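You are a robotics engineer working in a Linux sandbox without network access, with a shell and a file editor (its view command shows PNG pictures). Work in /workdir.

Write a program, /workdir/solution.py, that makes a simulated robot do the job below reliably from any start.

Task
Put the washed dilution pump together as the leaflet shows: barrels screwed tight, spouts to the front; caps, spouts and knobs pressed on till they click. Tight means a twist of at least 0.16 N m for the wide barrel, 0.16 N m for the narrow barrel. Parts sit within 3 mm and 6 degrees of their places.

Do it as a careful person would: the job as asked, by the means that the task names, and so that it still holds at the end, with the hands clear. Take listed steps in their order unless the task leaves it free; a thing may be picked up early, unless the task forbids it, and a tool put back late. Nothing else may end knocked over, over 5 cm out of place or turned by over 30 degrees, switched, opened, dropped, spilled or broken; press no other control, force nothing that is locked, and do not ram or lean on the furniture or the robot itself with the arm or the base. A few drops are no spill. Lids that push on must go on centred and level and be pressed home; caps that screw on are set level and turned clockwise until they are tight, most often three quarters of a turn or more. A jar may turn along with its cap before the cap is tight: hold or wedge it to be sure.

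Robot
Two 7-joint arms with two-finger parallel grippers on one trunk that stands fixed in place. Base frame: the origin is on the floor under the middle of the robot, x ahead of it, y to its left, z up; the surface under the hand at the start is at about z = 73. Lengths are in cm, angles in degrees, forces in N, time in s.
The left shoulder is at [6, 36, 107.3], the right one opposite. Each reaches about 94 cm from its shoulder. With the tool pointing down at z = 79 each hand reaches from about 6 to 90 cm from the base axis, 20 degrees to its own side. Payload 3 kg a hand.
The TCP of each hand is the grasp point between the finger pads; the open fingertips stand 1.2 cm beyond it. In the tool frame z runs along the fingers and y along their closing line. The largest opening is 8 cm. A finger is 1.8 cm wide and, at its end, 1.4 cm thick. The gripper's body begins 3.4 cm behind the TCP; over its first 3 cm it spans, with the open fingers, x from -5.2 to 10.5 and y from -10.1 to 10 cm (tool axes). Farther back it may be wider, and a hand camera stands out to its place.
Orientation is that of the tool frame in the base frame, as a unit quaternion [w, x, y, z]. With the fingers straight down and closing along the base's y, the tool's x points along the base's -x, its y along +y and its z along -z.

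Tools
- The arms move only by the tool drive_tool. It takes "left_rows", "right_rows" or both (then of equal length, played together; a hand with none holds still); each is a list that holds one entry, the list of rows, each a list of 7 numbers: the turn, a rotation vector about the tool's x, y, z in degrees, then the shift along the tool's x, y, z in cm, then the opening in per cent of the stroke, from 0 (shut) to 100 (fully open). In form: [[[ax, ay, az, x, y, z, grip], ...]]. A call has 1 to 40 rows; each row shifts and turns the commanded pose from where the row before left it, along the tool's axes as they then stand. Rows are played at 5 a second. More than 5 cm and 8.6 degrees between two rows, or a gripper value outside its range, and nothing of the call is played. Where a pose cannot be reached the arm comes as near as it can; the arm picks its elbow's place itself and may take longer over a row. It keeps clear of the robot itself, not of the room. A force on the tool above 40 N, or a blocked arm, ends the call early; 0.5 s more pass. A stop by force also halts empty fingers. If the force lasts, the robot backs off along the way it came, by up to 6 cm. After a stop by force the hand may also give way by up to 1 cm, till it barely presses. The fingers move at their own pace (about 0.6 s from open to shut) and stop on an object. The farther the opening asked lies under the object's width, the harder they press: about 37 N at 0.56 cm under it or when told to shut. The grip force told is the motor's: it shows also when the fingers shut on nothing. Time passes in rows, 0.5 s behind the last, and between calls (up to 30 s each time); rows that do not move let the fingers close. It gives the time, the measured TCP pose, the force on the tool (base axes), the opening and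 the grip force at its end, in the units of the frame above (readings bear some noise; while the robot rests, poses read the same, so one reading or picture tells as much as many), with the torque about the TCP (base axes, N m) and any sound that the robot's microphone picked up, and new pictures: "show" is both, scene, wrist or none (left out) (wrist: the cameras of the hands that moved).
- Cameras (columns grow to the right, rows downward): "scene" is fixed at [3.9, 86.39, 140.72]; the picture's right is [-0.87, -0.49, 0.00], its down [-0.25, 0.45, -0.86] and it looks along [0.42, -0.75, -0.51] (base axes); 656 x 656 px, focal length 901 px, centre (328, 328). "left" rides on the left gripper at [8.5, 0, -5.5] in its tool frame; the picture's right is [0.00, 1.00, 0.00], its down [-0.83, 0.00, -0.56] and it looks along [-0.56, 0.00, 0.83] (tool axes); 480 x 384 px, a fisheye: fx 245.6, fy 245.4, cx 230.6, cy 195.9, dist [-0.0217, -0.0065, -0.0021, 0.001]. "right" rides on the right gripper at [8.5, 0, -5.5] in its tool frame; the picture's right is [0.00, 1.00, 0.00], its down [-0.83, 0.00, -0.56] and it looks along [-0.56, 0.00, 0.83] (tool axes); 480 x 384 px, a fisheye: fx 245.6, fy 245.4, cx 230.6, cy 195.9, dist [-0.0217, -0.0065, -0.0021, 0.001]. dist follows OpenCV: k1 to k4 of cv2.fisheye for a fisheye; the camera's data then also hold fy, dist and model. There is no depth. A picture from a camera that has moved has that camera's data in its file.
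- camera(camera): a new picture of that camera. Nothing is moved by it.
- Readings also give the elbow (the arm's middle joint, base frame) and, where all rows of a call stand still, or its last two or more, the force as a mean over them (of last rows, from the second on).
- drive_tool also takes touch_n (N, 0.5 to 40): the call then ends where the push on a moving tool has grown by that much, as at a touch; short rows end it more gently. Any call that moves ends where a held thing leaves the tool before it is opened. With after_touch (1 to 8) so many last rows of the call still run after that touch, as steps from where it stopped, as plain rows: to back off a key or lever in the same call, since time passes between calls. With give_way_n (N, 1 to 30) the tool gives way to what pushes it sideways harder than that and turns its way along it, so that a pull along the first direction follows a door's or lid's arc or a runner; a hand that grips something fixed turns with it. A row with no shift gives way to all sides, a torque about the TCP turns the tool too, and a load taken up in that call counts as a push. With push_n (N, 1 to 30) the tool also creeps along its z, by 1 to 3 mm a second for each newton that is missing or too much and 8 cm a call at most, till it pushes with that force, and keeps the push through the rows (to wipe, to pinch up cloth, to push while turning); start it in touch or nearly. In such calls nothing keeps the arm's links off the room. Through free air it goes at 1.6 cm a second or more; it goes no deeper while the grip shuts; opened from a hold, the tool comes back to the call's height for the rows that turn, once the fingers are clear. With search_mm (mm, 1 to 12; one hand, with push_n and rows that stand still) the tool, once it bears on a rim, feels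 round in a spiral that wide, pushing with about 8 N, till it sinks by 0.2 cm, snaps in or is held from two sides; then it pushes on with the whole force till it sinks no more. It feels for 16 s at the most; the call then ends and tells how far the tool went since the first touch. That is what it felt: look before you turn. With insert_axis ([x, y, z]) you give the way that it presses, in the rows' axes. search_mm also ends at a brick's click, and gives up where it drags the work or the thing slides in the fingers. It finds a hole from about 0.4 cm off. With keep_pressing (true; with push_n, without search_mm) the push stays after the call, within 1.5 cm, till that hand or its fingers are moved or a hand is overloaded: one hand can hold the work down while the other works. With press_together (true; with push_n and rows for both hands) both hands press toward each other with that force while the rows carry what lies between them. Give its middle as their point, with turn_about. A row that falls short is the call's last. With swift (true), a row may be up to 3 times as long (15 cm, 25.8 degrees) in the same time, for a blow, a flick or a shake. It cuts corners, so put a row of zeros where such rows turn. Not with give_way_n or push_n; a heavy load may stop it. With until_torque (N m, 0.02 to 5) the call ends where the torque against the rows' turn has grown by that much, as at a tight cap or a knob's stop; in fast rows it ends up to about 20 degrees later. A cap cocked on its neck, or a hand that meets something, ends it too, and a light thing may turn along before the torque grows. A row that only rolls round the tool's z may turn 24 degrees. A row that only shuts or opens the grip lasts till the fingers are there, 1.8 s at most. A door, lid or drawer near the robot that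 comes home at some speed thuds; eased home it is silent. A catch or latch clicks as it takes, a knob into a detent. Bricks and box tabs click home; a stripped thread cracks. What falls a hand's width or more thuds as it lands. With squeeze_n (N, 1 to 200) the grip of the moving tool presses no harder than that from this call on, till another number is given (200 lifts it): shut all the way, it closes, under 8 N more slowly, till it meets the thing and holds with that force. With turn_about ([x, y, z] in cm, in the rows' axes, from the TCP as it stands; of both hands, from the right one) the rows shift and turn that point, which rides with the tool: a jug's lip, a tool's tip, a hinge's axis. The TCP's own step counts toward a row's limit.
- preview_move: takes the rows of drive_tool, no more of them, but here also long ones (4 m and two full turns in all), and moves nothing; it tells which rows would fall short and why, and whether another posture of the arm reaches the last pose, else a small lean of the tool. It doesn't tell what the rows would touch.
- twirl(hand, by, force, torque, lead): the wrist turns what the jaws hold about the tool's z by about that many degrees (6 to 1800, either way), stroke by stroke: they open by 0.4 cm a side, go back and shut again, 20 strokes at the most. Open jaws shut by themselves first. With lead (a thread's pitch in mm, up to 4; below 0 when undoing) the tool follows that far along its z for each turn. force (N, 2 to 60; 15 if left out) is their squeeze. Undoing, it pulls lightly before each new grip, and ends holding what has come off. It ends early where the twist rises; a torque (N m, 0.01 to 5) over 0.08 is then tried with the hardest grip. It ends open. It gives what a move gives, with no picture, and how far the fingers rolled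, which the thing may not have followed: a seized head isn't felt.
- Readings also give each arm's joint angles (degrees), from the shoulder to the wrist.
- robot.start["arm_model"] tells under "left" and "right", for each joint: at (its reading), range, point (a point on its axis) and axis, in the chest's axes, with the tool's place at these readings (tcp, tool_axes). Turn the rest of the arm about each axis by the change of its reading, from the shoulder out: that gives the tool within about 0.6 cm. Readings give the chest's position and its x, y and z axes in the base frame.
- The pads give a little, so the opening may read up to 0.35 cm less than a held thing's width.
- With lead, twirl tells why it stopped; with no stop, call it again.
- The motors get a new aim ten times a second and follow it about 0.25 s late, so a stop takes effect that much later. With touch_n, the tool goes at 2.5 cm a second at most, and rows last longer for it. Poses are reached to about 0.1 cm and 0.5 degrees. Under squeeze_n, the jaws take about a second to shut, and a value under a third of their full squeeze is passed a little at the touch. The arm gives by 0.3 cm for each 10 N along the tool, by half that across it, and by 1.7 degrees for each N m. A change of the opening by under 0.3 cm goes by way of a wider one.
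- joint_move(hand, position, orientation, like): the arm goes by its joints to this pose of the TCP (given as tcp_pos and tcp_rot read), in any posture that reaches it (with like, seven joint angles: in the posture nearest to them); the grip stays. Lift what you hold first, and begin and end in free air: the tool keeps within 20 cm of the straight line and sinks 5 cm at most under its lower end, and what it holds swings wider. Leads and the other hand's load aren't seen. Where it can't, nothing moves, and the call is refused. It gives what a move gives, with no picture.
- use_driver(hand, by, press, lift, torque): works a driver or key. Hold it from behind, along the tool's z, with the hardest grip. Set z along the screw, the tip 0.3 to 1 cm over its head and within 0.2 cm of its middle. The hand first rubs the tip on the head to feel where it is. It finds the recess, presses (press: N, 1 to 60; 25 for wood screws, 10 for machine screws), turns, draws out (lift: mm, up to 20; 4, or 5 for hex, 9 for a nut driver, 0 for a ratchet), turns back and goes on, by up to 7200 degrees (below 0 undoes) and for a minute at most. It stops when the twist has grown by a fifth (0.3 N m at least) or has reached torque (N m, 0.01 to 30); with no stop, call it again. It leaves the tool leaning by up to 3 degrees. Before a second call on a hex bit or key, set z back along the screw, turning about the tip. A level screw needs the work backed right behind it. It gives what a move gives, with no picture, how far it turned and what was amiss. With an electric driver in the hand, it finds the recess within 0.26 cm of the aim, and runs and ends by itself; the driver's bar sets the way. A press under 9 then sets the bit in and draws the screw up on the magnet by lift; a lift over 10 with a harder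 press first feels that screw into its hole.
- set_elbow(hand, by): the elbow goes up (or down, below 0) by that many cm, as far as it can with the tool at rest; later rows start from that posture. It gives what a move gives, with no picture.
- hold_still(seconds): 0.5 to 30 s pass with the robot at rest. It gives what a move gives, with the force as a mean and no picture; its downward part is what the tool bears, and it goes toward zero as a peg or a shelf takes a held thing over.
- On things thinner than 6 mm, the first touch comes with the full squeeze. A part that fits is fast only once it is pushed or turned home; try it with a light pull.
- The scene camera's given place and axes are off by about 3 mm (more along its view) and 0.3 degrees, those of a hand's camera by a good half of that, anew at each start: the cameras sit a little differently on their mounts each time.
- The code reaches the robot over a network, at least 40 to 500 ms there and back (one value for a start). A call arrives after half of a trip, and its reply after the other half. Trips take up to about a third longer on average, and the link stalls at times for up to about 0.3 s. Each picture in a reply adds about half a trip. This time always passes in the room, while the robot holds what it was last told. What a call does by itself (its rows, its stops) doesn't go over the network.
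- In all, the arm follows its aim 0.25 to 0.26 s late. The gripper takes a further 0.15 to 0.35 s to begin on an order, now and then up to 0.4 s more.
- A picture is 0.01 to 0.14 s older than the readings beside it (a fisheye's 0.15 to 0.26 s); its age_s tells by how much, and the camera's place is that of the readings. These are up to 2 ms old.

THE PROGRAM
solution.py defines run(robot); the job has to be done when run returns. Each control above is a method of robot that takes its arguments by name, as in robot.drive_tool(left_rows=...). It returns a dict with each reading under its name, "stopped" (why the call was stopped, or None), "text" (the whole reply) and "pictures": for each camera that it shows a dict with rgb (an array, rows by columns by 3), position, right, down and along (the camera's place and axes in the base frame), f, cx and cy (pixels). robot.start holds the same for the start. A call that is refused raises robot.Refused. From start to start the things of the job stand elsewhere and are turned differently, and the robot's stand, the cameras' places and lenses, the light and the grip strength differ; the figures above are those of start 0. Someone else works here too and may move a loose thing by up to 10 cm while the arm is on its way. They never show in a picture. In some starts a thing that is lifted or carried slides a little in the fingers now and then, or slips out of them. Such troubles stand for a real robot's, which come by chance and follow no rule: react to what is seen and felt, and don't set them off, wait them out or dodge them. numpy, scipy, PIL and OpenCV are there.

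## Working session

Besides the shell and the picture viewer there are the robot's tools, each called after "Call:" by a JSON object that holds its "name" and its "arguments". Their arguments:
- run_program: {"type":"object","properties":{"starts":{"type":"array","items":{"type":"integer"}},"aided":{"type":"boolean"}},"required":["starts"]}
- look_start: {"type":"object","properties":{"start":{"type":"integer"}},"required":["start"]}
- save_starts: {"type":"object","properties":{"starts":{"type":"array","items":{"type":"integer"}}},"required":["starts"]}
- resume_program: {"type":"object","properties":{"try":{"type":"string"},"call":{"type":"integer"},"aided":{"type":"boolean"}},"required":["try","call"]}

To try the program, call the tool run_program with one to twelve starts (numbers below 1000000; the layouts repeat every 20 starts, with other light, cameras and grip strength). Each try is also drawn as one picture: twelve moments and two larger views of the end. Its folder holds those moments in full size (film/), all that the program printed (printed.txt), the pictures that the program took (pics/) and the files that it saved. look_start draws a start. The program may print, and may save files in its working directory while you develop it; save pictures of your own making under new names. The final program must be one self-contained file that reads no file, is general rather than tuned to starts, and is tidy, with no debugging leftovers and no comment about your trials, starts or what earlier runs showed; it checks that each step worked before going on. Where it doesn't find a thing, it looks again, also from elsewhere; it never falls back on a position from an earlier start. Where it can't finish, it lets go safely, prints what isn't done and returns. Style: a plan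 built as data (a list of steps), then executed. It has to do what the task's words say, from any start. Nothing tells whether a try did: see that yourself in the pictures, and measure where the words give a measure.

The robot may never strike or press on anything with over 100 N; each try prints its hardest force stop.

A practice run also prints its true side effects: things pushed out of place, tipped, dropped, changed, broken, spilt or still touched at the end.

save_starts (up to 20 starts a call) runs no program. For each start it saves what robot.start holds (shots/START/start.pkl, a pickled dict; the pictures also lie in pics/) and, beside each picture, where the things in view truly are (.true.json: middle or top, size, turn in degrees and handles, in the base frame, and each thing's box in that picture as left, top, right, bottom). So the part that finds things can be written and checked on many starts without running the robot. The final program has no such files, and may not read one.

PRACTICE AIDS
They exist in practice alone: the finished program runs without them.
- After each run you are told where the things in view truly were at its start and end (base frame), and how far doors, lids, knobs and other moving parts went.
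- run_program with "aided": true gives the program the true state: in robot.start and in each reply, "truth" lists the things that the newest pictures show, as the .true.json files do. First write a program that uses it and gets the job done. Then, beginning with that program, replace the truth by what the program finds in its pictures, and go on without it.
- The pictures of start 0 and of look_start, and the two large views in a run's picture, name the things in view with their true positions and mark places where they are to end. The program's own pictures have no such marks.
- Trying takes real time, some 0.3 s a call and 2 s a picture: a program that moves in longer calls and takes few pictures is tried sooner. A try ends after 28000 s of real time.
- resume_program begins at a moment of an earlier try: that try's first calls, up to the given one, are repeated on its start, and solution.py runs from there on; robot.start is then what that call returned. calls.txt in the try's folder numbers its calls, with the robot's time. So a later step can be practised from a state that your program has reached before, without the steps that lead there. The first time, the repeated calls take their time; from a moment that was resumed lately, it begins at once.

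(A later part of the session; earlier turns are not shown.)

```bash
cd /workdir && cat dev/hooks.py dev/lib.py dev/rs.py; cat t.py ts.py; cat dev/lg.sh dev/sp.sh
```

```text
# development hooks: logging against the truth
NAMES={'large ball':'large valve ball','small ball':'small valve ball','blue cage':'blue valve cage','orange cage':'orange valve cage','blue cap':'blue barrel cap','orange cap':'orange barrel cap','knob':'red knob'}
import traceback, resource, builtins
def dev_run(robot, stop=None, go=None):
    spy=Spy(robot); say=spy.say; log=open('log.txt','w',buffering=1); records=[]
    def out(*a,**k):
        if k: return builtins.print(*a,**k)
        s=' '.join(str(x) for x in a); builtins.print(f"[{spy.n} t{spy.last['clock']:.0f}]",s,file=log); say(s)
    globals()['print']=out
    def err(kind,pose):
        r=spy.shots[-1]; mid=carry(pose,kind.shape.middle)
        c=[t for t in r.get('truth') or [] if t['name']==NAMES.get(kind.name,kind.name)]
        if not c: return f'at {mid} tilt {tilt_of(pose):.0f}'
        t=min(c,key=lambda t:length(t['centre']-mid)); return f"at {mid} err {mid-t['centre']} tilt {tilt_of(pose):.0f}/{t['tilt']}"
    def idx(views): return [v.shot for v in views]
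    def wrap_(cls,name,after):
        f=getattr(cls,name)
        def g(self,*a,**k):
            t=time.process_time(); r=f(self,*a,**k); after(self,r,time.process_time()-t,*a,**k); return r
        setattr(cls,name,g)
    def views(self,r,t,reply):
        for v in r: v.shot=(len(spy.shots)-1,[h for h in self.cameras if self.cameras[h] is v.camera][0])
    wrap_(Link,'views',views)
    def rec(self,r,t,part,vs,span):
        records.append(('recognise',part.kind.name,idx(vs),span,part.last_seen,part.pose))
        out('  recognise',part.kind.name,span,f'{t:.1f}s',idx(vs),(err(part.kind,part.pose),round(part.kind.proof(part.pose,vs),2)) if r else 'NO')
    wrap_(World,'recognise',rec)
    def parts(self,r,t,vs):
        out(f'  survey {t:.0f}s base',self.base[:3,3],f'{heading(self.base[:3,0]):.1f}',len(self.clutter),'; '.join(p.kind.name+(' LOST' if p.pose is None else f' {p.middle[0]:.0f},{p.middle[1]:.0f}') for p in self.parts if not p.fitted))
    wrap_(World,'survey',parts)
    wrap_(World,'calibrate',lambda self,r,t,vs: out('  calibrate',self.base[:3,3],f'{heading(self.base[:3,0]):.2f}',*[c.mount for c in {id(v.camera):v.camera for v in vs}.values()]))
    fb=World.follow_base
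    def follow(self,vs):
        b=self.base; m=match(BASE,b,vs); r=fb(self,vs); records.append(('base',idx(vs),b,self.base))
        if self.base is not b or not r or m<.35: out(f'  base {m:.2f}->{match(BASE,self.base,vs):.2f}',r,self.base[:3,3]-b[:3,3],idx(vs))
        return r
    World.follow_base=follow
    def seated(self,r,t,step,v):
        records.append(('seated',PLAN.index(step),idx([v]),self.base)); P=self.base@step.home
        out('  seated',r,idx([v]),f'{step.kind.proof(P,[v]):.2f}',err(step.kind,P))
    wrap_(World,'seated',seated)
    me=Fitter.measure
    def measure(self,v):
        b=self.hold.inside; r=me(self,v); h=self.hold; k=h.part.kind; records.append(('measure',k.name,idx([v]),b,h.inside))
        out(f'  in hand {r:.2f}',idx([v]),carry(h.inside,k.shape.middle)-carry(b,k.shape.middle),np.round(turn_vector(h.inside[:3,:3]@b[:3,:3].T),1),f'{match(k.shape,v.tool@h.inside,[v]):.2f}',err(k,v.tool@h.inside)); return r
    Fitter.measure=measure
    ta=Fitter.take
    def take(self,h,vs):
        out('  take',h.hand.side,f'cost {h.cost:.1f} tilt {180-tilt_of(h.tool):.0f} yaw {h.hand.arm.yaw(h.tool):.0f} pitch {180-tilt_of(h.inside):.0f} w {h.grip.width}',h.tool[:3,3]); return ta(self,h,vs)
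    Fitter.take=take
    wrap_(Fitter,'sink',lambda self,r,t,step,tool: out('  sink',r,self.hold.hand.pose[:3,3]-tool[:3,3],f'tilt {180-tilt_of(tool):.0f}','click' if self.link.clicked else ''))
    wrap_(Planner,'holds',lambda self,r,t,*a: t>3 and out(f'  holds {t:.1f}s',len(r)))
    wrap_(Planner,'pairing',lambda self,r,t,*a: (t>3 or r[0]>12) and out(f'  pairing {t:.1f}s {r[0]:.1f}',r[1] is not None))
    wrap_(Planner,'crossing',lambda self,r,t,*a: t>2 and out(f'  crossing {t:.1f}s'))
    F=[]; init=Fitter.__init__
    def init_(self,*a): init(self,*a); F.append(self)
    Fitter.__init__=init_
    def state():
        f=F[0]; w=f.world
        return dict(leaflet=w.leaflet,base=w.base,table=w.table,mats=[m[1] for m in w.mats],clutter=w.clutter,heights=w.heights,parts=[(p.pose,p.last_seen,p.fitted,p.dropped) for p in w.parts],mounts={h:c.mount for h,c in f.link.cameras.items()},call=spy.n,grips=[h.grip for h in f.hands],shot=len(spy.shots))
    states=[]; co=Fitter.carry_out
    def carry_out(self,step):
        states.append(state()); pickle.dump((states,records),open('states.pkl','wb'))
        if os.path.exists('/workdir/STOP') or stop is not None and PLAN.index(step)>=stop: raise Trouble('stopped for development')
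        return co(self,step)
    Fitter.carry_out=carry_out
    at=Fitter.attempt
    def attempt(self,step,part):
        if os.path.exists('/workdir/STOP') or os.path.exists('STOP'): raise SystemError('stopped')
        spy.save(); return at(self,step,part)
    Fitter.attempt=attempt
    try: (go or run)(spy)
    except Exception: out(traceback.format_exc())
    if F and F[0].world.base is not None: states.append(state())
    pickle.dump((states,records),open('states.pkl','wb'))
    spy.camera(camera='scene'); spy.save(); out('cpu',round(time.process_time()),'MB',resource.getrusage(0).ru_maxrss//1000)

def survey_only(spy):
    def stop(self,views): raise Trouble('pictures only')
    World.find_base=stop
    try: Fitter(spy,PLAN).survey()
    except Trouble: pass
import glob, pickle, sys, time, os
for _f in sorted(glob.glob('/workdir/src/[a-y]_*.py')): exec(compile(open(_f).read(),_f,'exec'))
np.set_printoptions(precision=2,suppress=True,linewidth=170)
def rundir(run): return sorted(glob.glob(f'/workdir/runs/{run}*'))[0]
def load(run): return pickle.load(open(rundir(run)+'/shots.pkl','rb'))
def tool_of(r,h):
    q=r[h+'_tcp_rot']; return pose_of(r[h+'_tcp_pos'],Rotation.from_quat([*q[1:],q[0]]).as_matrix())
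def views_of(S,cams=None,names=('left','right')):
    cams={} if cams is None else cams; out=[]
    for r in S:
        for n,p in r['pictures'].items():
            if n in names:
                c=cams.setdefault(n,Camera(p)); v=View(c,p,tool_of(r,n),r[n+'_opening']); v.name=n; v.truth=r.get('truth'); v.clock=r.get('clock'); out.append(v)
    return out
def draw(view,items,size=400,half=None,gamma=.75,dots=True):
    """crop around the first item, with outlines"""
    tr=[view.trace(s,p) for s,p in items]
    px=tr[0][1]; c=(px.min(0)+px.max(0))/2; half=half or (px.max(0)-px.min(0)).max()*.62+4; k=size/(2*half)
    M=np.array([[k,0,size/2-k*c[0]],[0,k,size/2-k*c[1]]])
    im=cv2.warpAffine(view.pixels[...,::-1].copy(),M,(size,size),flags=cv2.INTER_CUBIC); im=(255*(im/255.)**gamma).astype(np.uint8)
    for t in tr if dots else []:
        for u,pt,s in zip(t[1],t[4],view.sees(t[0],t[1])):
            q=M@[*u,1]
            if s and np.abs(q).max()<1e4: cv2.circle(im,(int(q[0]*16),int(q[1]*16)),18,(0,255,0) if pt else (255,0,255),-1,cv2.LINE_AA,4)
    return im
sys.path.insert(0,'/workdir')
from mont import mont
from tr import truth as start_truth

class Spy:
    """records the robot's replies for offline work"""
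    def __init__(s,robot,verbose=False):
        s._r=robot; s.start=robot.start; s.Refused=robot.Refused; s.shots=[robot.start]; s.last=dict(robot.start); s.verbose=verbose; s.truth={}; s.calls=open('spy.txt','w',buffering=1); s.n=0; s.t0=time.time(); s.note(robot.start)
    def note(s,r):
        seen={}
        for t in r.get('truth') or []:
            k=seen.get(t['name'],0); seen[t['name']]=k+1; s.truth[t['name']+('2' if k else '')]=t
    def __getattr__(s,name):
        f=getattr(s._r,name)
        def call(**k):
            s.n+=1
            try: r=f(**k)
            except s.Refused as e:
                print(s.n,name,'REFUSED',e,file=s.calls); raise
            s.last.update({a:b for a,b in r.items() if b is not None}); s.note(r)
            if r.get('pictures'): s.shots.append(dict(s.last,pictures=r['pictures'],truth=r.get('truth')))
            hs=[h for h in('left','right') if h+'_rows' in k or k.get('hand')==h]
            extra=[l for l in r['text'].split('\n') if l and not l.startswith(('clock','left','right','chest','stops so'))]
            o={a:(len(b[0]) if a.endswith('_rows') else b) for a,b in k.items() if a not in('hand',)}
            L=s.last
            line=f"{s.n} t{L['clock']} [{time.time()-s.t0:.0f}] {name} {o} "+' '.join(f"{h[0]} {L[h+'_tcp_pos']} F{L[h+'_ft_force']} T{L[h+'_ft_torque']} o{L[h+'_opening']} g{L[h+'_grip_force']}" for h in hs if name!='preview_move')+' '+' | '.join(extra)
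            print(line,file=s.calls)
            return r
        return call
    def say(s,*a): print('##',*a,file=s.calls)
    def save(s): pickle.dump(s.shots,open('shots.pkl','wb'))
# restore a run's state offline
import sys; sys.path.insert(0,'/workdir/dev')
from sv import *
class Fake:
    Refused=Exception
    def __init__(s,st): s.start=st
def restore(run,k=-1):
    S=load(run); states,records=pickle.load(open(rundir(run)+'/states.pkl','rb')); st=states[k]
    F=Fitter(Fake(S[0]),PLAN); W=F.world
    W.leaflet=st.get('leaflet'); W.base,W.table,W.clutter,W.heights=st['base'],st['table'],st['clutter'],st['heights']; W.mats=[(MAT,m) for m in st['mats']]
    for p,(a,b,c,d) in zip(W.parts,st['parts']): p.pose,p.last_seen,p.fitted,p.dropped=a,b,c,d
    cams=F.link.cameras
    for h,m in st['mounts'].items():
        cams[h]=Camera(S[0]['pictures'][h]); cams[h].correct(m)
    def V(idx): return [views_of([S[i]],cams,(h,))[0] for i,h in idx]
    return F,W,F.planner,S,V,states,records
def topmap(W,low,high,k=20,out='v/a.png',extra=()):
    im=np.zeros((int((high[0]-low[0])*k),int((high[1]-low[1])*k),3),np.uint8)
    def px(p): return (int((high[1]-p[1])*k),int((high[0]-p[0])*k))
    for p in W.clutter[np.argsort(W.clutter[:,2])]:
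        c=int(np.clip((p[2]-W.table)*20+50,0,255)); cv2.circle(im,px(p),int(k*.45),(0,c//2,c),-1)
        if k>=20: cv2.putText(im,f'{p[2]-W.table:.0f}',(px(p)[0]-6,px(p)[1]+4),0,.35,(255,255,255))
    for s,P in W.solids()+W.mats+list(extra):
        for p in carry(P,s.skin): cv2.circle(im,px(p),1,(0,255,0),-1)
    cv2.imwrite(out,im)
SURVEYS={**{s:'014' for s in (1,3,4,6,7,10,11,12)},**{s:'015' for s in (13,15,16,17,18,19)},5:'013',0:'010',2:'010',8:'010'}
def survey_views(s):
    S=load(f'{SURVEYS[s]}_start{s}'); cams={}
    return S,views_of(S,cams)[2:14]
def true_things(s,k): return [t for t in start_truth(s) if t['name']==NAMES.get(k.name,k.name)]
def save_world(W,f): pickle.dump((W.base,W.table,[m[1] for m in W.mats],W.clutter,W.heights,[p.pose for p in W.parts],W.leaflet),open(f,'wb'))
def load_world(s):
    S=load(f'{SURVEYS[s]}_start{s}'); F=Fitter(Fake(S[0]),PLAN); W=F.world
    W.base,W.table,m,W.clutter,W.heights,poses,W.leaflet=pickle.load(open(f'v/w{s}.pkl','rb')); W.mats=[(MAT,a) for a in m]
    for p,q in zip(W.parts,poses):
        if q is not None: W.put(p,q)
    return F,W,F.planner
def at_shot(F,S,i):
    F.link.reading.update({k:v for k,v in S[i].items() if k!='pictures'})
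def true_world(s,upto=0):
    F,W,P=load_world(s)
    for p in W.parts:
        T=true_things(s,p.kind); T=min(T,key=lambda t:length(t['centre']-p.middle))
        if length(T['centre']-p.middle)>1.5 or abs(T['tilt']-tilt_of(p.pose))>12 and not p.kind.is_ball or p.kind.is_ball:
            R=turn(Z,T['yaw'])@turn(Y,T['tilt'])
            if p.kind is BAR_KIND: R=turn(Z,T['yaw'])
            W.put(p,pose_of(np.array(T['centre'])-R@p.kind.shape.middle,R))
    for step,p in list(zip(PLAN,W.parts))[:upto]: p.pose,p.fitted=W.base@step.home,True
    return F,W,P
def why(P,part,bold=False):
    """counts of tool poses left after each check"""
    rate,cheap=P.rate,P.cheapest; log=[]
    def r(hands,tools,o,pts):
        c=rate(hands,tools,o,pts); f,b=P.hand_room(tools,o,pts) if len(tools) else (np.zeros(0),)*2
        log.append([len(tools),int((f>.12).sum()),int(((f>.12)&(b>.375)).sum())]+[int(np.isfinite(v).sum()) for v in c.values()]); return c
    P.rate=r; H=P.holds(part,bold); P.rate=rate
    for g,l in zip(part.kind.grips,log):
        if l[0]: print(f'w{g.width} p{np.round(turn_vector(DOWN.T@g.tool[:3,:3]))} x{g.tool[0,3]}',l,[(h.hand.side,round(h.cost,1)) for h in H if h.grip is g])
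    return H
from dev.rs import *
cv2.setNumThreads(1)
only=os.environ.get('ONLY')
for s in map(int,sys.argv[1:]):
    F,W,P=load_world(s)
    for p in W.parts:
        T=true_things(s,p.kind); T=min(T,key=lambda t:length(t['centre']-p.middle))
        if length(T['centre']-p.middle)>1.5 or abs(T['tilt']-tilt_of(p.pose))>12 and not p.kind.is_ball or p.kind.is_ball:
            R=turn(Z,T['yaw'])@turn(Y,T['tilt'])
            if p.kind is BAR_KIND: R=turn(Z,T['yaw'])
            W.put(p,pose_of(np.array(T['centre'])-R@p.kind.shape.middle,R))
    for step in PLAN:
        p=min([p for p in W.parts if p.kind is step.kind and not p.fitted],key=lambda p:length(p.middle-(W.base@step.home)[:3,3]+(0,-20*np.sign(step.place[1])*W.base[1,1],0)))
        if not only or p.kind.name in only:
            t=time.time(); H,direct=P.choose(step,p); txt=''; c=99
            if H:
                c,g=P.placing(H,*(P.stands(p,tilt_of(p.pose)) if not direct else P.seats(step))); T=g@inverse(H.inside); c+=H.cost
                txt=f'{H.hand.side} pick {H.cost:.1f} tilt {180-tilt_of(H.tool):.0f} w{H.grip.width} x{H.grip.tool[0,3]} | put tilt {180-tilt_of(T):.0f} {tilt_of(g):.0f}'
            else:
                b=P.blocker(p); txt='NONE, blocker '+str(b and b.kind.name)
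            if c>16 or only or not direct: print(s,p.kind.name,np.round(p.middle),f'T{tilt_of(p.pose):.0f}',f'{c:.1f}','STAGE' if H and not direct else '',txt,f'| {time.time()-t:.0f}s',flush=True)
        p.pose,p.fitted=W.base@step.home,True
from dev.rs import *
cv2.setNumThreads(1)
tt={}
c0=World.candidates
def cand(self,k,*a,**kw):
    t=time.time(); r=c0(self,k,*a,**kw); tt[k.name]=tt.get(k.name,0)+time.time()-t; return r
World.candidates=cand
for s in map(int,sys.argv[1:]):
    S,vs=survey_views(s); W=World([st.kind for st in PLAN]); t=time.time(); tt.clear()
    W.survey(vs); save_world(W,f'v/w{s}.pkl'); bad=[]
    for p in W.parts:
        if p.pose is None: bad.append(p.kind.name+' LOST'); continue
        T=min(true_things(s,p.kind),key=lambda t:length(t['centre']-p.middle)); e=p.middle-T['centre']
        if length(e)>(.6 if p.kind.shape is not SPOUT else .9) or (abs(tilt_of(p.pose)-T['tilt'])>12 and not p.kind.is_ball): bad.append(f"{p.kind.name} {np.round(e,1)} tilt {tilt_of(p.pose):.0f}/{T['tilt']}")
    print(s,f'{time.time()-t:.0f}s',{k:round(v) for k,v in tt.items() if v>5},len(W.mats),len(W.clutter),W.leaflet is not None and np.round(W.leaflet[:3,3]),bad,flush=True)
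    topmap(W,(20,-60),(108,62),4,f'v/m{s}.png')
#!/bin/bash
# the unusual lines of a run's log: dev/lg.sh 017_start5 [from-pattern]
grep -vE "calibrate|^ +File|\^|^    |in place$|recognise.* 4 .*err|in hand 0.[012]|sink True|seated True|take .* cost [0-9]\.|holds|pairing" /workdir/runs/$1*/log.txt | sed 's/np.float64//g; s/  */ /g' | cut -c1-${2:-170} | awk '{k=$0; sub(/^\[[^]]*\]/,"",k); if(k!=p) print; p=k}'
#!/bin/bash
# calls a..b of a run, short: dev/sp.sh 017_start5 a b
awk -v a=$2 -v b=$3 '$1=="##"{if(on)print;next} {on=($1>=a&&$1<=b); if(on)print}' /workdir/runs/$1*/spy.txt | sed -E "s/\[[0-9]+\] //; s/, 'insert_axis': \[[^]]*\]//; s/'position.*'like': \[[^]]*\]//; s/drive_tool //; s/'(left|right)_rows'/n/; s/; the commanded pose.*(got|measured one)//; s/stopped in row ([0-9]+) \((left|right) hand\): the force on the tool changed by as much as was asked/TOUCH \1/; s/the (left|right) tool went since the first touch/went/; s/'//g; s/, /,/g; s/np.float64//g; s/  +/ /g" | cut -c1-${4:-190}
```

View /workdir/start0/pics/000_scene.png

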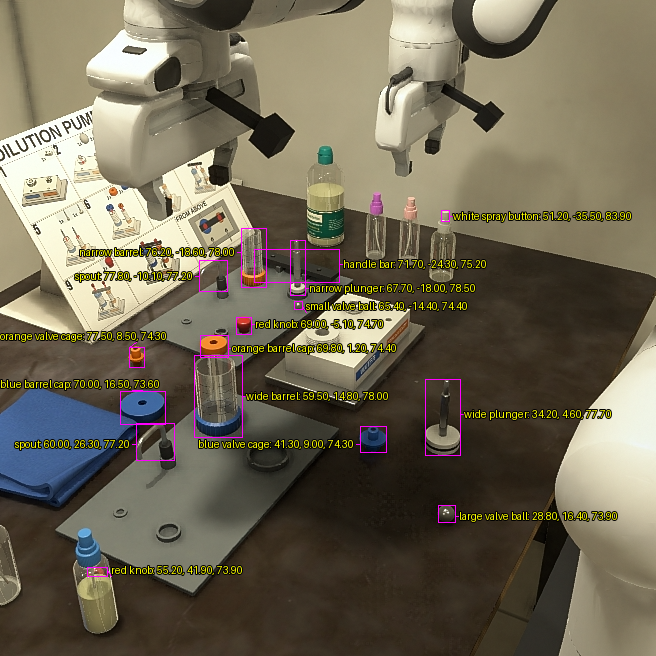

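```bash
cd /workdir && sed -i "s/5:'013',0:'010',2:'010',8:'010'}/5:'017',0:'017',2:'016',8:'017',9:'017',14:'017'}/" dev/rs.py && export OMP_NUM_THREADS=1 OPENBLAS_NUM_THREADS=1 && (python3 ts.py 0 1 10 3 4 17 11 16 18 9 > o1.txt 2>&1 &) ; (python3 ts.py 2 5 6 7 8 12 13 14 15 19 > o2.txt 2>&1 &) ; for s in 5 6 7 8 9 12; do echo == $s; dev/lg.sh 017_start$s | tail -32; done
```

```text
== 5
[7 t23] survey 36s base [52.99 -7.05 72.99] 0.0 9108 large ball 44,12; small ball 66,-14; blue cage 29,31; orange cage 71,1; wide barrel 60,13; narrow barrel 75,-19; wide
[58 t160] in hand 1.62 [(22, 'left')] [-1.06 -0. 1.23] [0. 0. 0.] 0.19 at [ 53.73 -12.08 82.1 ] err [-0.97 -0.58 -1.2 ] tilt 0/4
[61 t166] in hand 2.14 [(23, 'left')] [1.69 0. 1.32] [-0. 0. -0.] 0.45 at [ 53.02 -11.52 81.41] err [-0.58 -0.02 -2.59] tilt 0/5
[64 t169] in hand 1.80 [(24, 'left')] [1.26 0.01 1.28] [ 0. 0. -0.] 0.45 at [ 53.44 -11.54 81.43] err [-1.76 0.06 -3.87] tilt 0/5
[64 t169] the small ball can't be put there as it is held
[67 t176] in hand 1.80 [(25, 'left')] [-0.61 0. 1.69] [ 0. 0. -0.] 0.10 at [ 40.84 -27.74 74.69] err [-1.16 0.06 -5.51] tilt 0/5
[236 t722] joint_move was refused: it found no way there; nothing moved
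[241 t733] recognise orange cap 4 1.2s [(72, 'left'), (73, 'left')] NO
[241 t733] recognise orange cap 13 1.4s [(72, 'left'), (73, 'left')] NO
[243 t739] recognise orange cap 4 1.3s [(73, 'left'), (74, 'left')] NO
[243 t739] recognise orange cap 13 1.7s [(73, 'left'), (74, 'left')] NO
[243 t739] the orange cap is not where it was
[243 t739] Traceback (most recent call last):
Trouble: the orange cap is not where it was

During handling of the above exception, another exception occurred:

Traceback (most recent call last):
TypeError: unsupported operand type(s) for -: 'float' and 'NoneType'

[244 t739] cpu 97 MB 377
== 6
[7 t26] survey 48s base [ 52.93 -16.96 73.02] -0.0 10153 large ball 55,19; small ball 79,6; blue cage 46,22; orange cage 74,-23; wide barrel 60,1; narrow barrel 77,-28; w
[219 t813] joint_move was refused: it found no way there; nothing moved
[240 t868] in hand 0.44 [(68, 'left')] [ 0.29 -0. 0.05] [-0.1 6.1 -0. ] 0.85 at [38.4 4.43 76.77] err [0.1 0.23 0.37] tilt 2/3
[254 t902] joint_move was refused: it found no way there; nothing moved
[275 t950] in hand 0.61 [(76, 'left')] [0.38 0.03 0.06] [ 0. 9.2 -0. ] 0.81 at [38.29 4.53 76.82] err [-0.01 0.33 0.32] tilt 1/1
[291 t988] joint_move was refused: it found no way there; nothing moved
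[342 t1107] in hand 0.41 [(93, 'left')] [0.26 0.06 0. ] [0.2 5.1 0.1] 0.77 at [38.2 4.49 76.84] err [-0.1 0.19 0.34] tilt 3/3
[354 t1138] crossing 3.5s
[356 t1143] joint_move was refused: it found no way there; nothing moved
[358 t1149] in hand 0.35 [(97, 'left')] [ 0.18 0.07 -0.03] [0.2 5.1 0.1] 0.79 at [38.24 4.38 76.8 ] err [-0.06 0.18 0.3 ] tilt 3/3
[373 t1187] joint_move was refused: it found no way there; nothing moved
[375 t1192] in hand 0.31 [(101, 'left')] [ 0.15 0.02 -0.07] [-0. 4.4 -0. ] 0.86 at [38.28 4.35 76.84] err [0.18 0.25 0.34] tilt 4/5
[387 t1223] crossing 2.3s
[389 t1227] joint_move was refused: it found no way there; nothing moved
[391 t1235] in hand 0.42 [(105, 'left')] [ 0.04 0.05 -0.15] [ 0. -8.2 -0. ] 0.64 at [38.33 4.3 76.88] err [-0.17 -0. 0.28] tilt 16/5
[406 t1270] joint_move was refused: it found no way there; nothing moved
[408 t1276] in hand 0.40 [(109, 'left')] [0.26 0.06 0.05] [0.1 5.3 0. ] 0.84 at [38.32 4.42 76.74] err [0.02 0.32 0.34] tilt 3/4
[412 t1287] not done: orange cap, spout, spout, handle bar, knob, knob
[413 t1287] cpu 180 MB 410
== 7
[7 t25] survey 37s base [ 57.91 -11.99 72.99] -0.0 9449 large ball 47,13; small ball 69,-22; blue cage 31,16; orange cage 73,-14; wide barrel 67,4; narrow barrel 81,-24; 
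[234 t844] there is no clear way there
[247 t902] the spout slipped from the fingers
[248 t904] the right hand did not get there: stopped (right hand): the held thing left the tool; the commanded pose is now the measured one
[255 t924] there is no room to take the spout
[261 t944] recognise spout 4 4.5s [(78, 'right'), (79, 'right')] NO
[261 t944] recognise spout 13 4.0s [(78, 'right'), (79, 'right')] NO
[265 t963] there is no room to take the spout
[269 t976] recognise spout 4 5.2s [(81, 'right'), (82, 'right')] NO
[269 t976] recognise spout 13 4.7s [(81, 'right'), (82, 'right')] NO
[272 t997] there is no room to take the spout
[277 t1015] recognise spout 4 4.7s [(84, 'right'), (85, 'right')] NO
[277 t1015] recognise spout 13 4.6s [(84, 'right'), (85, 'right')] NO
[280 t1035] there is no room to take the spout
[285 t1054] recognise spout 4 5.0s [(87, 'right'), (88, 'right')] NO
[285 t1054] recognise spout 13 4.8s [(87, 'right'), (88, 'right')] NO
[288 t1074] there is no room to take the spout
[299 t1113] recognise spout 4 6.2s [(92, 'right'), (93, 'right')] NO
[299 t1113] recognise spout 13 5.2s [(92, 'right'), (93, 'right')] NO
[303 t1136] there is no room to take the spout
[309 t1166] crossing 2.1s
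[313 t1178] recognise spout 4 9.1s [(97, 'right'), (98, 'right')] NO
[313 t1178] recognise spout 13 8.8s [(97, 'right'), (98, 'right')] NO
[317 t1208] there is no room to take the spout
[318 t1218] not done: spout, handle bar, knob, knob
[319 t1218] cpu 270 MB 385
== 8
[7 t22] survey 37s base [52.9 -6.93 72.99] 0.0 8422 large ball 81,8; small ball 68,1; blue cage 49,41; orange cage 64,-31; wide barrel 62,11; narrow barrel 76,-19; wide p
[52 t155] the fingers did not get the small ball
[111 t262] in hand 0.53 [(37, 'left')] [ 0.31 -0. -0.43] [0. 0. 0.] 0.40 at [ 54.86 -11.29 83.74] err [0.36 0.21 0.34] tilt 0/23
[121 t282] take left cost 16.1 tilt 6 yaw -91 pitch 135 w 3.1 [49.32 40.89 74.51]
[162 t390] take right cost 11.5 tilt 24 yaw -86 pitch 30 w 1.2 [ 64.4 -31.4 76.14]
[206 t608] the narrow barrel slipped from the fingers
[207 t609] the right hand did not get there: stopped (right hand): the held thing left the tool; the commanded pose is now the measured one
[237 t771] the wide plunger slipped from the fingers
[238 t772] the left hand did not get there: stopped (left hand): the held thing left the tool; the commanded pose is now the measured one
[332 t1025] in hand 0.79 [(93, 'left')] [0.03 0.01 0.2 ] [ 0. -10.6 -0.3] 0.55 at [47.34 -2.42 83.84] err [ 0.04 0.18 -0.46] tilt 10/2
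[352 t1070] the spout did not click
[367 t1133] crossing 2.5s
[380 t1161] there is no room to take the spout
[417 t1427] not done: spout, spout, handle bar, knob, knob
[418 t1427] cpu 376 MB 407
== 9
[284 t882] recognise handle bar 4 0.5s [(93, 'right'), (94, 'right')] NO
[284 t882] recognise handle bar 13 1.5s [(93, 'right'), (94, 'right')] NO
[286 t889] recognise handle bar 4 0.4s [(94, 'right'), (95, 'right')] NO
[286 t889] recognise handle bar 13 1.2s [(94, 'right'), (95, 'right')] NO
[286 t889] the handle bar is not where it was
[290 t900] recognise handle bar 4 0.3s [(96, 'right'), (97, 'right')] NO
[290 t900] recognise handle bar 13 1.3s [(96, 'right'), (97, 'right')] NO
[292 t906] recognise handle bar 4 0.3s [(97, 'right'), (98, 'right')] NO
[292 t906] recognise handle bar 13 1.3s [(97, 'right'), (98, 'right')] NO
[292 t906] the handle bar is not where it was
[296 t917] recognise handle bar 4 0.5s [(99, 'right'), (100, 'right')] NO
[296 t917] recognise handle bar 13 1.3s [(99, 'right'), (100, 'right')] NO
[298 t923] recognise handle bar 4 0.5s [(100, 'right'), (101, 'right')] NO
[298 t923] recognise handle bar 13 1.3s [(100, 'right'), (101, 'right')] NO
[298 t923] the handle bar is not where it was
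[302 t934] recognise handle bar 4 0.6s [(102, 'right'), (103, 'right')] NO
[302 t934] recognise handle bar 13 1.4s [(102, 'right'), (103, 'right')] NO
[304 t941] recognise handle bar 4 0.4s [(103, 'right'), (104, 'right')] NO
[304 t941] recognise handle bar 13 1.2s [(103, 'right'), (104, 'right')] NO
[304 t941] the handle bar is not where it was
[308 t951] recognise handle bar 4 0.6s [(105, 'right'), (106, 'right')] NO
[308 t951] recognise handle bar 13 1.4s [(105, 'right'), (106, 'right')] NO
[310 t958] recognise handle bar 4 0.5s [(106, 'right'), (107, 'right')] NO
[310 t958] recognise handle bar 13 1.3s [(106, 'right'), (107, 'right')] NO
[310 t958] the handle bar is not where it was
[314 t969] recognise handle bar 4 0.3s [(108, 'right'), (109, 'right')] NO
[314 t969] recognise handle bar 13 1.5s [(108, 'right'), (109, 'right')] NO
[316 t975] recognise handle bar 4 0.4s [(109, 'right'), (110, 'right')] NO
[316 t975] recognise handle bar 13 1.5s [(109, 'right'), (110, 'right')] NO
[316 t975] the handle bar is not where it was
[317 t980] not done: handle bar, knob, knob
[318 t980] cpu 196 MB 393
== 12
[7 t26] survey 38s base [52.93 -6.95 73.02] -0.0 8523 large ball 38,23; small ball 72,-19; blue cage 52,27; orange cage 56,-28; wide barrel 64,11; narrow barrel 77,-16; w
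[45 t169] take right cost 11.0 tilt 30 yaw -105 pitch 30 w 1.2 [ 71.86 -18.58 75.39]
[67 t225] the blue cage has been moved
[71 t233] recognise blue cage 4 1.3s [(28, 'right'), (29, 'right')] NO
[71 t233] recognise blue cage 13 2.7s [(28, 'right'), (29, 'right')] ('at [61.06 29.73 75.26] err [-0.04 0.03 0.16] tilt 1/0', (0.66))
[157 t667] joint_move was refused: it found no way there; nothing moved
[190 t705] there is no clear way there
[190 t705] not done: wide plunger, narrow plunger, blue cap, orange cap, spout, spout, handle bar, knob, knob
[191 t705] cpu 81 MB 327
```

```bash
cd /workdir && dev/sp.sh 017_start5 230 243; echo; dev/sp.sh 017_start6 212 256; echo; dev/sp.sh 017_start12 152 191; grep -n "REFUSED" runs/017_start5/calls.txt runs/017_start6/calls.txt | head -3; sed -n 236,238p runs/017_start5/calls.txt | cut -c1-400
```

```text
230 t712.6 {n: 2,show: wrist} l [78.28,6.71,79.0] F[0.4,0.4,-0.2] T[0.02,0.02,0.02] o4.91 g0.0 
231 t716.2 {n: 14,touch_n: 4} l [79.25,6.36,74.62] F[0.5,-0.3,0.1] T[0.02,0.0,0.0] o4.91 g0.1 
232 t717.4 {n: 3,touch_n: 4.0} l [79.33,6.18,74.73] F[-1.1,0.6,0.1] T[-0.03,0.0,0.01] o4.91 g0.1 
233 t719.3 {n: 1} l [79.33,6.19,74.73] F[-0.2,-0.2,0.1] T[0.04,-0.01,0.01] o3.57 g31.1 
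234 t721.4 {n: 7} l [79.35,6.18,77.59] F[0.4,0.0,-0.9] T[-0.01,-0.03,-0.02] o3.57 g30.5 
235 t722.5 {n: 2} l [79.28,6.22,83.72] F[-0.3,-0.8,-0.2] T[-0.01,-0.02,0.03] o3.57 g30.5 
236 joint_move REFUSED it found no way there; nothing moved
## joint_move was refused: it found no way there; nothing moved
237 joint_move REFUSED it found no way there; nothing moved
## joint_move was refused: it found no way there; nothing moved
238 t727.2 joint_move {} l [79.0,6.25,86.16] F[0.1,0.1,-0.3] T[0.02,0.02,0.02] o3.57 g30.8 
239 t728.1 {n: 1,show: wrist} l [79.0,6.24,86.16] F[0.0,-0.4,0.2] T[0.04,0.02,-0.02] o3.57 g31.0 
240 t731.8 joint_move {} l [78.33,8.05,84.06] F[-0.2,0.1,0.3] T[0.02,0.02,-0.02] o3.57 g31.5 
241 t732.6 {n: 1,show: wrist} l [78.3,8.06,84.07] F[-0.1,0.2,-1.0] T[0.01,0.0,-0.01] o3.57 g30.8 
## recognise orange cap 4 1.2s [(72,left),(73,left)] NO
## recognise orange cap 13 1.4s [(72,left),(73,left)] NO
242 t738.6 joint_move {} l [74.17,3.21,89.87] F[0.3,-0.2,0.8] T[-0.01,-0.02,-0.02] o3.57 g31.1 
243 t739.4 {n: 1,show: wrist} l [74.16,3.21,89.86] F[0.1,0.1,0.0] T[0.04,-0.02,-0.02] o3.57 g30.9 
## recognise orange cap 4 1.3s [(73,left),(74,left)] NO
## recognise orange cap 13 1.7s [(73,left),(74,left)] NO
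## the orange cap is not where it was
## Traceback (most recent call last):

212 t791.6 {n: 1,show: wrist} r [79.39,0.79,84.1] F[0.2,0.0,-0.2] T[-0.02,-0.02,0.02] o6.72 g0.0 
## recognise orange cap 4 0.9s [(61,right),(62,right)] (at [80.11 0.35 73.76] err [0.01 0.05 0.16] tilt 2/0,(0.85))
## take left cost 6.3 tilt 31 yaw -181 pitch 30 w 3.6 [80.09 0.34 74.72]
213 t797.9 joint_move {} r [41.91,-38.02,112.03] F[-0.6,0.2,-0.2] T[0.0,-0.01,0.01] o6.72 g0.1 
214 t803.3 joint_move {} l [79.18,0.72,78.7] F[0.1,-0.8,0.9] T[0.05,0.0,0.02] o2.23 g0.1 
215 t805.0 {n: 2,show: wrist} l [79.2,0.74,78.78] F[0.2,-0.3,-0.3] T[-0.01,0.02,-0.02] o4.96 g0.1 
216 t808.9 {n: 13,touch_n: 4} l [79.98,0.32,74.73] F[0.2,-0.4,0.1] T[0.0,-0.01,0.02] o4.96 g0.0 
217 t810.8 {n: 1} l [79.99,0.33,74.76] F[-0.1,-0.4,0.8] T[-0.01,0.0,0.03] o3.67 g20.5 
218 t813.1 {n: 7} l [80.16,0.37,77.71] F[-0.1,1.8,0.0] T[-0.04,-0.01,0.01] o3.67 g20.8 
219 joint_move REFUSED it found no way there; nothing moved
## joint_move was refused: it found no way there; nothing moved
220 t818.3 {n: 2} l [80.09,0.35,80.65] F[0.4,0.5,-0.5] T[0.03,-0.02,0.01] o3.67 g21.1 
221 t824.2 joint_move {} l [38.35,6.19,83.51] F[-0.4,0.1,-0.7] T[0.0,0.02,-0.01] o3.67 g20.6 
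222 t826.2 {n: 5} l [38.27,6.37,77.32] F[0.1,0.5,0.4] T[0.01,0.0,0.0] o3.67 g20.8 
223 t827.3 {n: 1,show: wrist} l [38.27,6.37,77.33] F[-0.1,0.9,0.2] T[0.01,0.0,0.01] o3.67 g21.2 
## in hand 0.20 [(64,left)] [ 0.09 0.08 -0.1 ] [ 0.2 -1.3 0.1] 0.75 at [38.16 6.46 76.46] err [-0.04 0.06 0.26] tilt 1/2
224 t830.8 {n: 12,touch_n: 3} l [38.37,6.06,74.79] F[0.0,0.3,0.0] T[0.0,-0.01,-0.01] o3.67 g20.6 TOUCH 11
225 t832.3 {n: 2} l [38.38,6.06,74.79] F[-0.6,0.2,-0.4] T[-0.03,0.0,-0.03] o4.86 g0.1 
226 t834.6 {n: 7} l [39.34,6.04,78.5] F[-0.1,-0.5,0.1] T[-0.01,-0.01,0.01] o4.86 g0.0 
227 t836.9 joint_move {} l [35.03,6.16,85.84] F[-0.9,0.4,-1.1] T[-0.02,0.03,0.01] o4.86 g0.1 
228 t838.0 {n: 1,show: wrist} l [35.03,6.16,85.8] F[0.2,-0.7,0.4] T[0.01,0.01,0.0] o4.86 g0.0 
229 t841.7 joint_move {} l [38.26,8.24,84.16] F[0.7,-0.1,0.0] T[-0.04,0.0,-0.04] o4.86 g0.0 
230 t842.8 {n: 1,show: wrist} l [38.26,8.24,84.18] F[-1.1,0.8,-0.7] T[0.04,-0.02,0.03] o4.86 g0.1 
## recognise orange cap 4 0.9s [(65,left),(66,left)] (at [38.26 6.21 73.91] err [-0.04 0.11 0.31] tilt 5/0,(0.67))
## take left cost 2.8 tilt 25 yaw 62 pitch 30 w 3.6 [38.21 6.19 74.58]
231 t848.1 joint_move {} l [39.05,6.48,78.79] F[0.6,0.0,0.2] T[0.02,-0.01,0.02] o4.86 g0.0 
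232 t849.4 {n: 2,show: wrist} l [39.05,6.48,78.8] F[0.0,0.4,0.5] T[0.03,-0.02,0.02] o4.86 g0.0 
233 t853.3 {n: 13,touch_n: 4} l [38.13,6.12,74.64] F[0.6,-0.7,0.0] T[-0.03,-0.02,-0.01] o4.86 g0.0 
234 t854.9 {n: 3,touch_n: 4.0} l [38.3,6.25,74.53] F[-0.1,-0.6,0.4] T[0.05,0.0,-0.01] o4.86 g0.1 
235 t856.4 {n: 1} l [38.3,6.26,74.54] F[0.2,-0.2,0.0] T[0.02,0.01,0.01] o3.63 g21.1 
236 t858.8 {n: 7} l [38.2,6.19,77.49] F[-0.4,-0.2,-1.0] T[0.01,-0.02,0.0] o3.63 g20.7 
237 t861.9 {n: 1} l [38.19,6.17,79.05] F[-0.3,0.1,0.2] T[0.0,0.0,-0.03] o3.63 g20.6 
238 joint_move REFUSED it found no way there; nothing moved
## joint_move was refused: it found no way there; nothing moved
239 t866.8 joint_move {} l [38.24,4.15,77.35] F[0.8,-0.9,1.1] T[0.02,0.0,-0.01] o3.63 g20.6 
240 t867.9 {n: 1,show: wrist} l [38.25,4.17,77.34] F[-0.2,-0.2,-0.6] T[0.02,-0.02,0.0] o3.63 g20.7 
## in hand 0.44 [(68,left)] [ 0.29 -0. 0.05] [-0.1 6.1 -0. ] 0.85 at [38.4 4.43 76.77] err [0.1 0.23 0.37] tilt 2/3
241 t871.3 {n: 12,touch_n: 3} l [38.03,3.98,74.8] F[0.0,0.1,0.2] T[-0.01,-0.05,0.0] o3.63 g20.8 TOUCH 10
242 t873.1 {n: 2} l [38.11,4.05,74.8] F[0.8,-0.1,0.2] T[0.01,0.0,0.04] o4.93 g0.0 
243 t875.4 {n: 7} l [37.76,3.48,78.66] F[0.5,-0.5,0.8] T[-0.02,0.0,0.02] o4.93 g0.1 
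244 t877.6 joint_move {} l [38.2,7.57,86.17] F[-0.2,1.0,0.1] T[0.0,0.01,-0.01] o4.93 g0.0 
245 t878.8 {n: 1,show: wrist} l [38.22,7.54,86.17] F[0.0,0.2,-0.3] T[0.04,0.03,0.0] o4.93 g0.1 
246 t882.3 joint_move {} l [40.33,4.29,84.48] F[0.7,0.3,0.5] T[-0.01,0.02,-0.03] o4.93 g0.1 
247 t883.4 {n: 1,show: wrist} l [40.34,4.29,84.49] F[-0.2,0.9,0.1] T[0.01,0.01,0.01] o4.93 g0.1 
## recognise orange cap 4 1.2s [(69,left),(70,left)] (at [38.27 4.17 73.83] err [0.17 0.07 0.23] tilt 3/0,(0.65))
## take left cost 2.9 tilt 27 yaw -63 pitch 30 w 3.6 [38.28 4.21 74.59]
248 t889.6 joint_move {} l [37.98,3.33,78.75] F[-0.1,0.2,-0.2] T[-0.02,-0.02,0.02] o4.93 g0.1 
249 t891.0 {n: 2,show: wrist} l [37.98,3.34,78.74] F[-0.1,0.1,0.6] T[-0.02,0.01,0.03] o4.93 g0.0 
250 t894.9 {n: 13,touch_n: 4} l [38.31,4.25,74.61] F[0.2,0.4,0.2] T[-0.01,-0.02,-0.02] o4.93 g0.0 
251 t896.4 {n: 1} l [38.31,4.25,74.62] F[0.2,1.2,-0.4] T[-0.02,-0.02,0.0] o3.68 g20.4 
252 t898.7 {n: 7} l [38.3,4.22,77.48] F[-0.3,0.0,0.3] T[0.0,-0.03,-0.02] o3.68 g20.9 
253 t902.3 {n: 4} l [38.43,4.22,85.68] F[-0.1,0.0,-0.5] T[-0.02,0.0,0.02] o3.68 g21.0 
254 joint_move REFUSED it found no way there; nothing moved
## joint_move was refused: it found no way there; nothing moved
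255 t907.5 joint_move {} l [38.13,4.26,77.46] F[-0.1,0.5,-0.6] T[0.06,0.0,0.0] o3.68 g20.7 
256 t908.7 {n: 1,show: wrist} l [38.14,4.25,77.48] F[0.1,1.2,0.0] T[-0.01,0.01,-0.02] o3.68 g21.1 
## in hand 0.20 [(72,left)] [ 0. 0.04 -0.12] [ 0.1 -2.1 0.1] 0.79 at [38.28 4.38 76.82] err [-0.12 -0.02 0.22] tilt 10/5

152 t634.6 twirl {by: 1300,force: 30,torque: 0.25,lead: 3.0} r [54.62,-11.49,85.86] F[0.9,-1.0,-0.2] T[0.02,-0.01,0.02] o4.47 g0.1 fingers rolled: 1010.0 | strokes: 7
153 t659.2 twirl {by: 1300,force: 30,torque: 0.25,lead: 3.0} r [54.54,-11.52,85.82] F[-0.2,-1.0,-0.6] T[-0.02,0.0,-0.02] o4.44 g0.1 fingers rolled: 64.0 | strokes: 3 | stopped: the twist at 
154 t662.7 {n: 12,show: wrist} r [54.52,-11.5,92.91] F[1.0,0.5,0.2] T[0.04,0.03,-0.01] o4.44 g0.0 
## seated True [(47,right)] 0.57 at [ 54.62 -11.45 82.27] err [ 0.02 0.05 -0.03] tilt 0/0
## narrow barrel: in place
155 t665.5 joint_move {} r [30.69,33.89,88.6] F[0.4,0.3,0.9] T[0.01,0.01,0.01] o4.44 g0.0 
156 t666.7 {n: 1,show: wrist} r [30.72,33.87,88.62] F[0.3,-0.2,1.1] T[-0.01,0.01,0.02] o4.44 g0.1 
157 joint_move REFUSED it found no way there; nothing moved
## joint_move was refused: it found no way there; nothing moved
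158 t669.1 joint_move {} r [30.72,33.87,88.62] F[-0.3,-0.8,0.4] T[-0.03,0.01,-0.02] o4.44 g0.1 
159 t670.3 {n: 1,show: wrist} r [30.72,33.87,88.62] F[0.0,-0.4,-0.6] T[0.0,0.02,0.03] o4.44 g0.0 
160 joint_move REFUSED it found no way there; nothing moved
## joint_move was refused: it found no way there; nothing moved
161 t672.5 joint_move {} r [30.72,33.87,88.62] F[-0.4,-0.1,0.2] T[-0.02,0.01,0.0] o4.44 g0.0 
162 t673.6 {n: 1,show: wrist} r [30.72,33.87,88.62] F[-0.2,1.0,-0.8] T[0.01,-0.01,-0.03] o4.44 g0.0 
163 joint_move REFUSED it found no way there; nothing moved
## joint_move was refused: it found no way there; nothing moved
164 t676.1 joint_move {} r [30.72,33.87,88.62] F[-0.3,-0.1,-0.9] T[0.06,0.01,0.02] o4.44 g0.0 
165 t677.2 {n: 1,show: wrist} r [30.72,33.87,88.62] F[0.5,-0.4,0.5] T[0.01,0.0,0.02] o4.44 g0.0 
166 joint_move REFUSED it found no way there; nothing moved
## joint_move was refused: it found no way there; nothing moved
167 t679.6 joint_move {} r [30.72,33.87,88.62] F[0.7,0.1,0.0] T[-0.01,-0.06,0.01] o4.44 g0.1 
168 t680.8 {n: 1,show: wrist} r [30.72,33.87,88.62] F[0.4,-1.1,0.6] T[0.0,-0.01,0.0] o4.44 g0.0 
169 joint_move REFUSED it found no way there; nothing moved
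## joint_move was refused: it found no way there; nothing moved
170 t683.0 joint_move {} r [30.72,33.87,88.62] F[-0.4,0.2,-0.5] T[0.01,0.05,0.04] o4.44 g0.1 
171 t684.2 {n: 1,show: wrist} r [30.72,33.87,88.62] F[0.9,0.0,0.2] T[-0.01,-0.01,0.01] o4.44 g0.1 
172 joint_move REFUSED it found no way there; nothing moved
## joint_move was refused: it found no way there; nothing moved
173 t686.5 joint_move {} r [30.72,33.87,88.62] F[0.6,-0.3,0.0] T[0.01,-0.01,0.0] o4.44 g0.1 
174 t687.7 {n: 1,show: wrist} r [30.72,33.87,88.62] F[-0.3,0.3,-0.1] T[0.0,0.01,0.02] o4.44 g0.1 
175 joint_move REFUSED it found no way there; nothing moved
## joint_move was refused: it found no way there; nothing moved
176 t690.0 joint_move {} r [30.72,33.87,88.62] F[-0.7,-0.1,0.2] T[-0.03,-0.01,-0.02] o4.44 g0.1 
177 t691.2 {n: 1,show: wrist} r [30.72,33.87,88.62] F[-0.2,0.0,0.1] T[-0.01,0.01,-0.01] o4.44 g0.1 
178 joint_move REFUSED it found no way there; nothing moved
## joint_move was refused: it found no way there; nothing moved
179 t693.5 joint_move {} r [30.72,33.87,88.62] F[-0.1,0.7,-0.7] T[-0.03,-0.01,0.0] o4.44 g0.1 
180 t694.6 {n: 1,show: wrist} r [30.72,33.87,88.62] F[0.4,-0.6,0.2] T[0.0,0.03,0.0] o4.44 g0.0 
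181 joint_move REFUSED it found no way there; nothing moved
## joint_move was refused: it found no way there; nothing moved
182 t697.0 joint_move {} r [30.72,33.87,88.62] F[0.5,0.5,0.0] T[0.02,0.02,0.0] o4.44 g0.0 
183 t698.2 {n: 1,show: wrist} r [30.72,33.87,88.62] F[-0.2,0.1,-0.1] T[0.02,-0.03,-0.02] o4.44 g0.3 
184 joint_move REFUSED it found no way there; nothing moved
## joint_move was refused: it found no way there; nothing moved
185 t700.6 joint_move {} r [30.72,33.87,88.62] F[0.7,-1.1,-0.7] T[0.0,-0.02,0.02] o4.44 g0.1 
186 t701.9 {n: 1,show: wrist} r [30.72,33.87,88.62] F[0.2,0.0,-0.5] T[-0.01,0.0,-0.03] o4.44 g0.1 
187 joint_move REFUSED it found no way there; nothing moved
## joint_move was refused: it found no way there; nothing moved
188 t704.1 joint_move {} r [30.72,33.87,88.62] F[1.0,-0.1,-0.2] T[-0.01,-0.04,0.0] o4.44 g0.1 
189 t705.3 {n: 1,show: wrist} r [30.72,33.87,88.62] F[0.1,-0.4,0.1] T[0.0,0.01,0.01] o4.44 g0.0 
190 joint_move REFUSED it found no way there; nothing moved
## joint_move was refused: it found no way there; nothing moved
## there is no clear way there
## not done: wide plunger,narrow plunger,blue cap,orange cap,spout,spout,handle bar,knob,knob
191 t705.3 camera {camera: scene} taken
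## cpu 81 MB 327
236 727.2 s joint_move
237 728.1 s drive_tool
238 731.8 s joint_move
```

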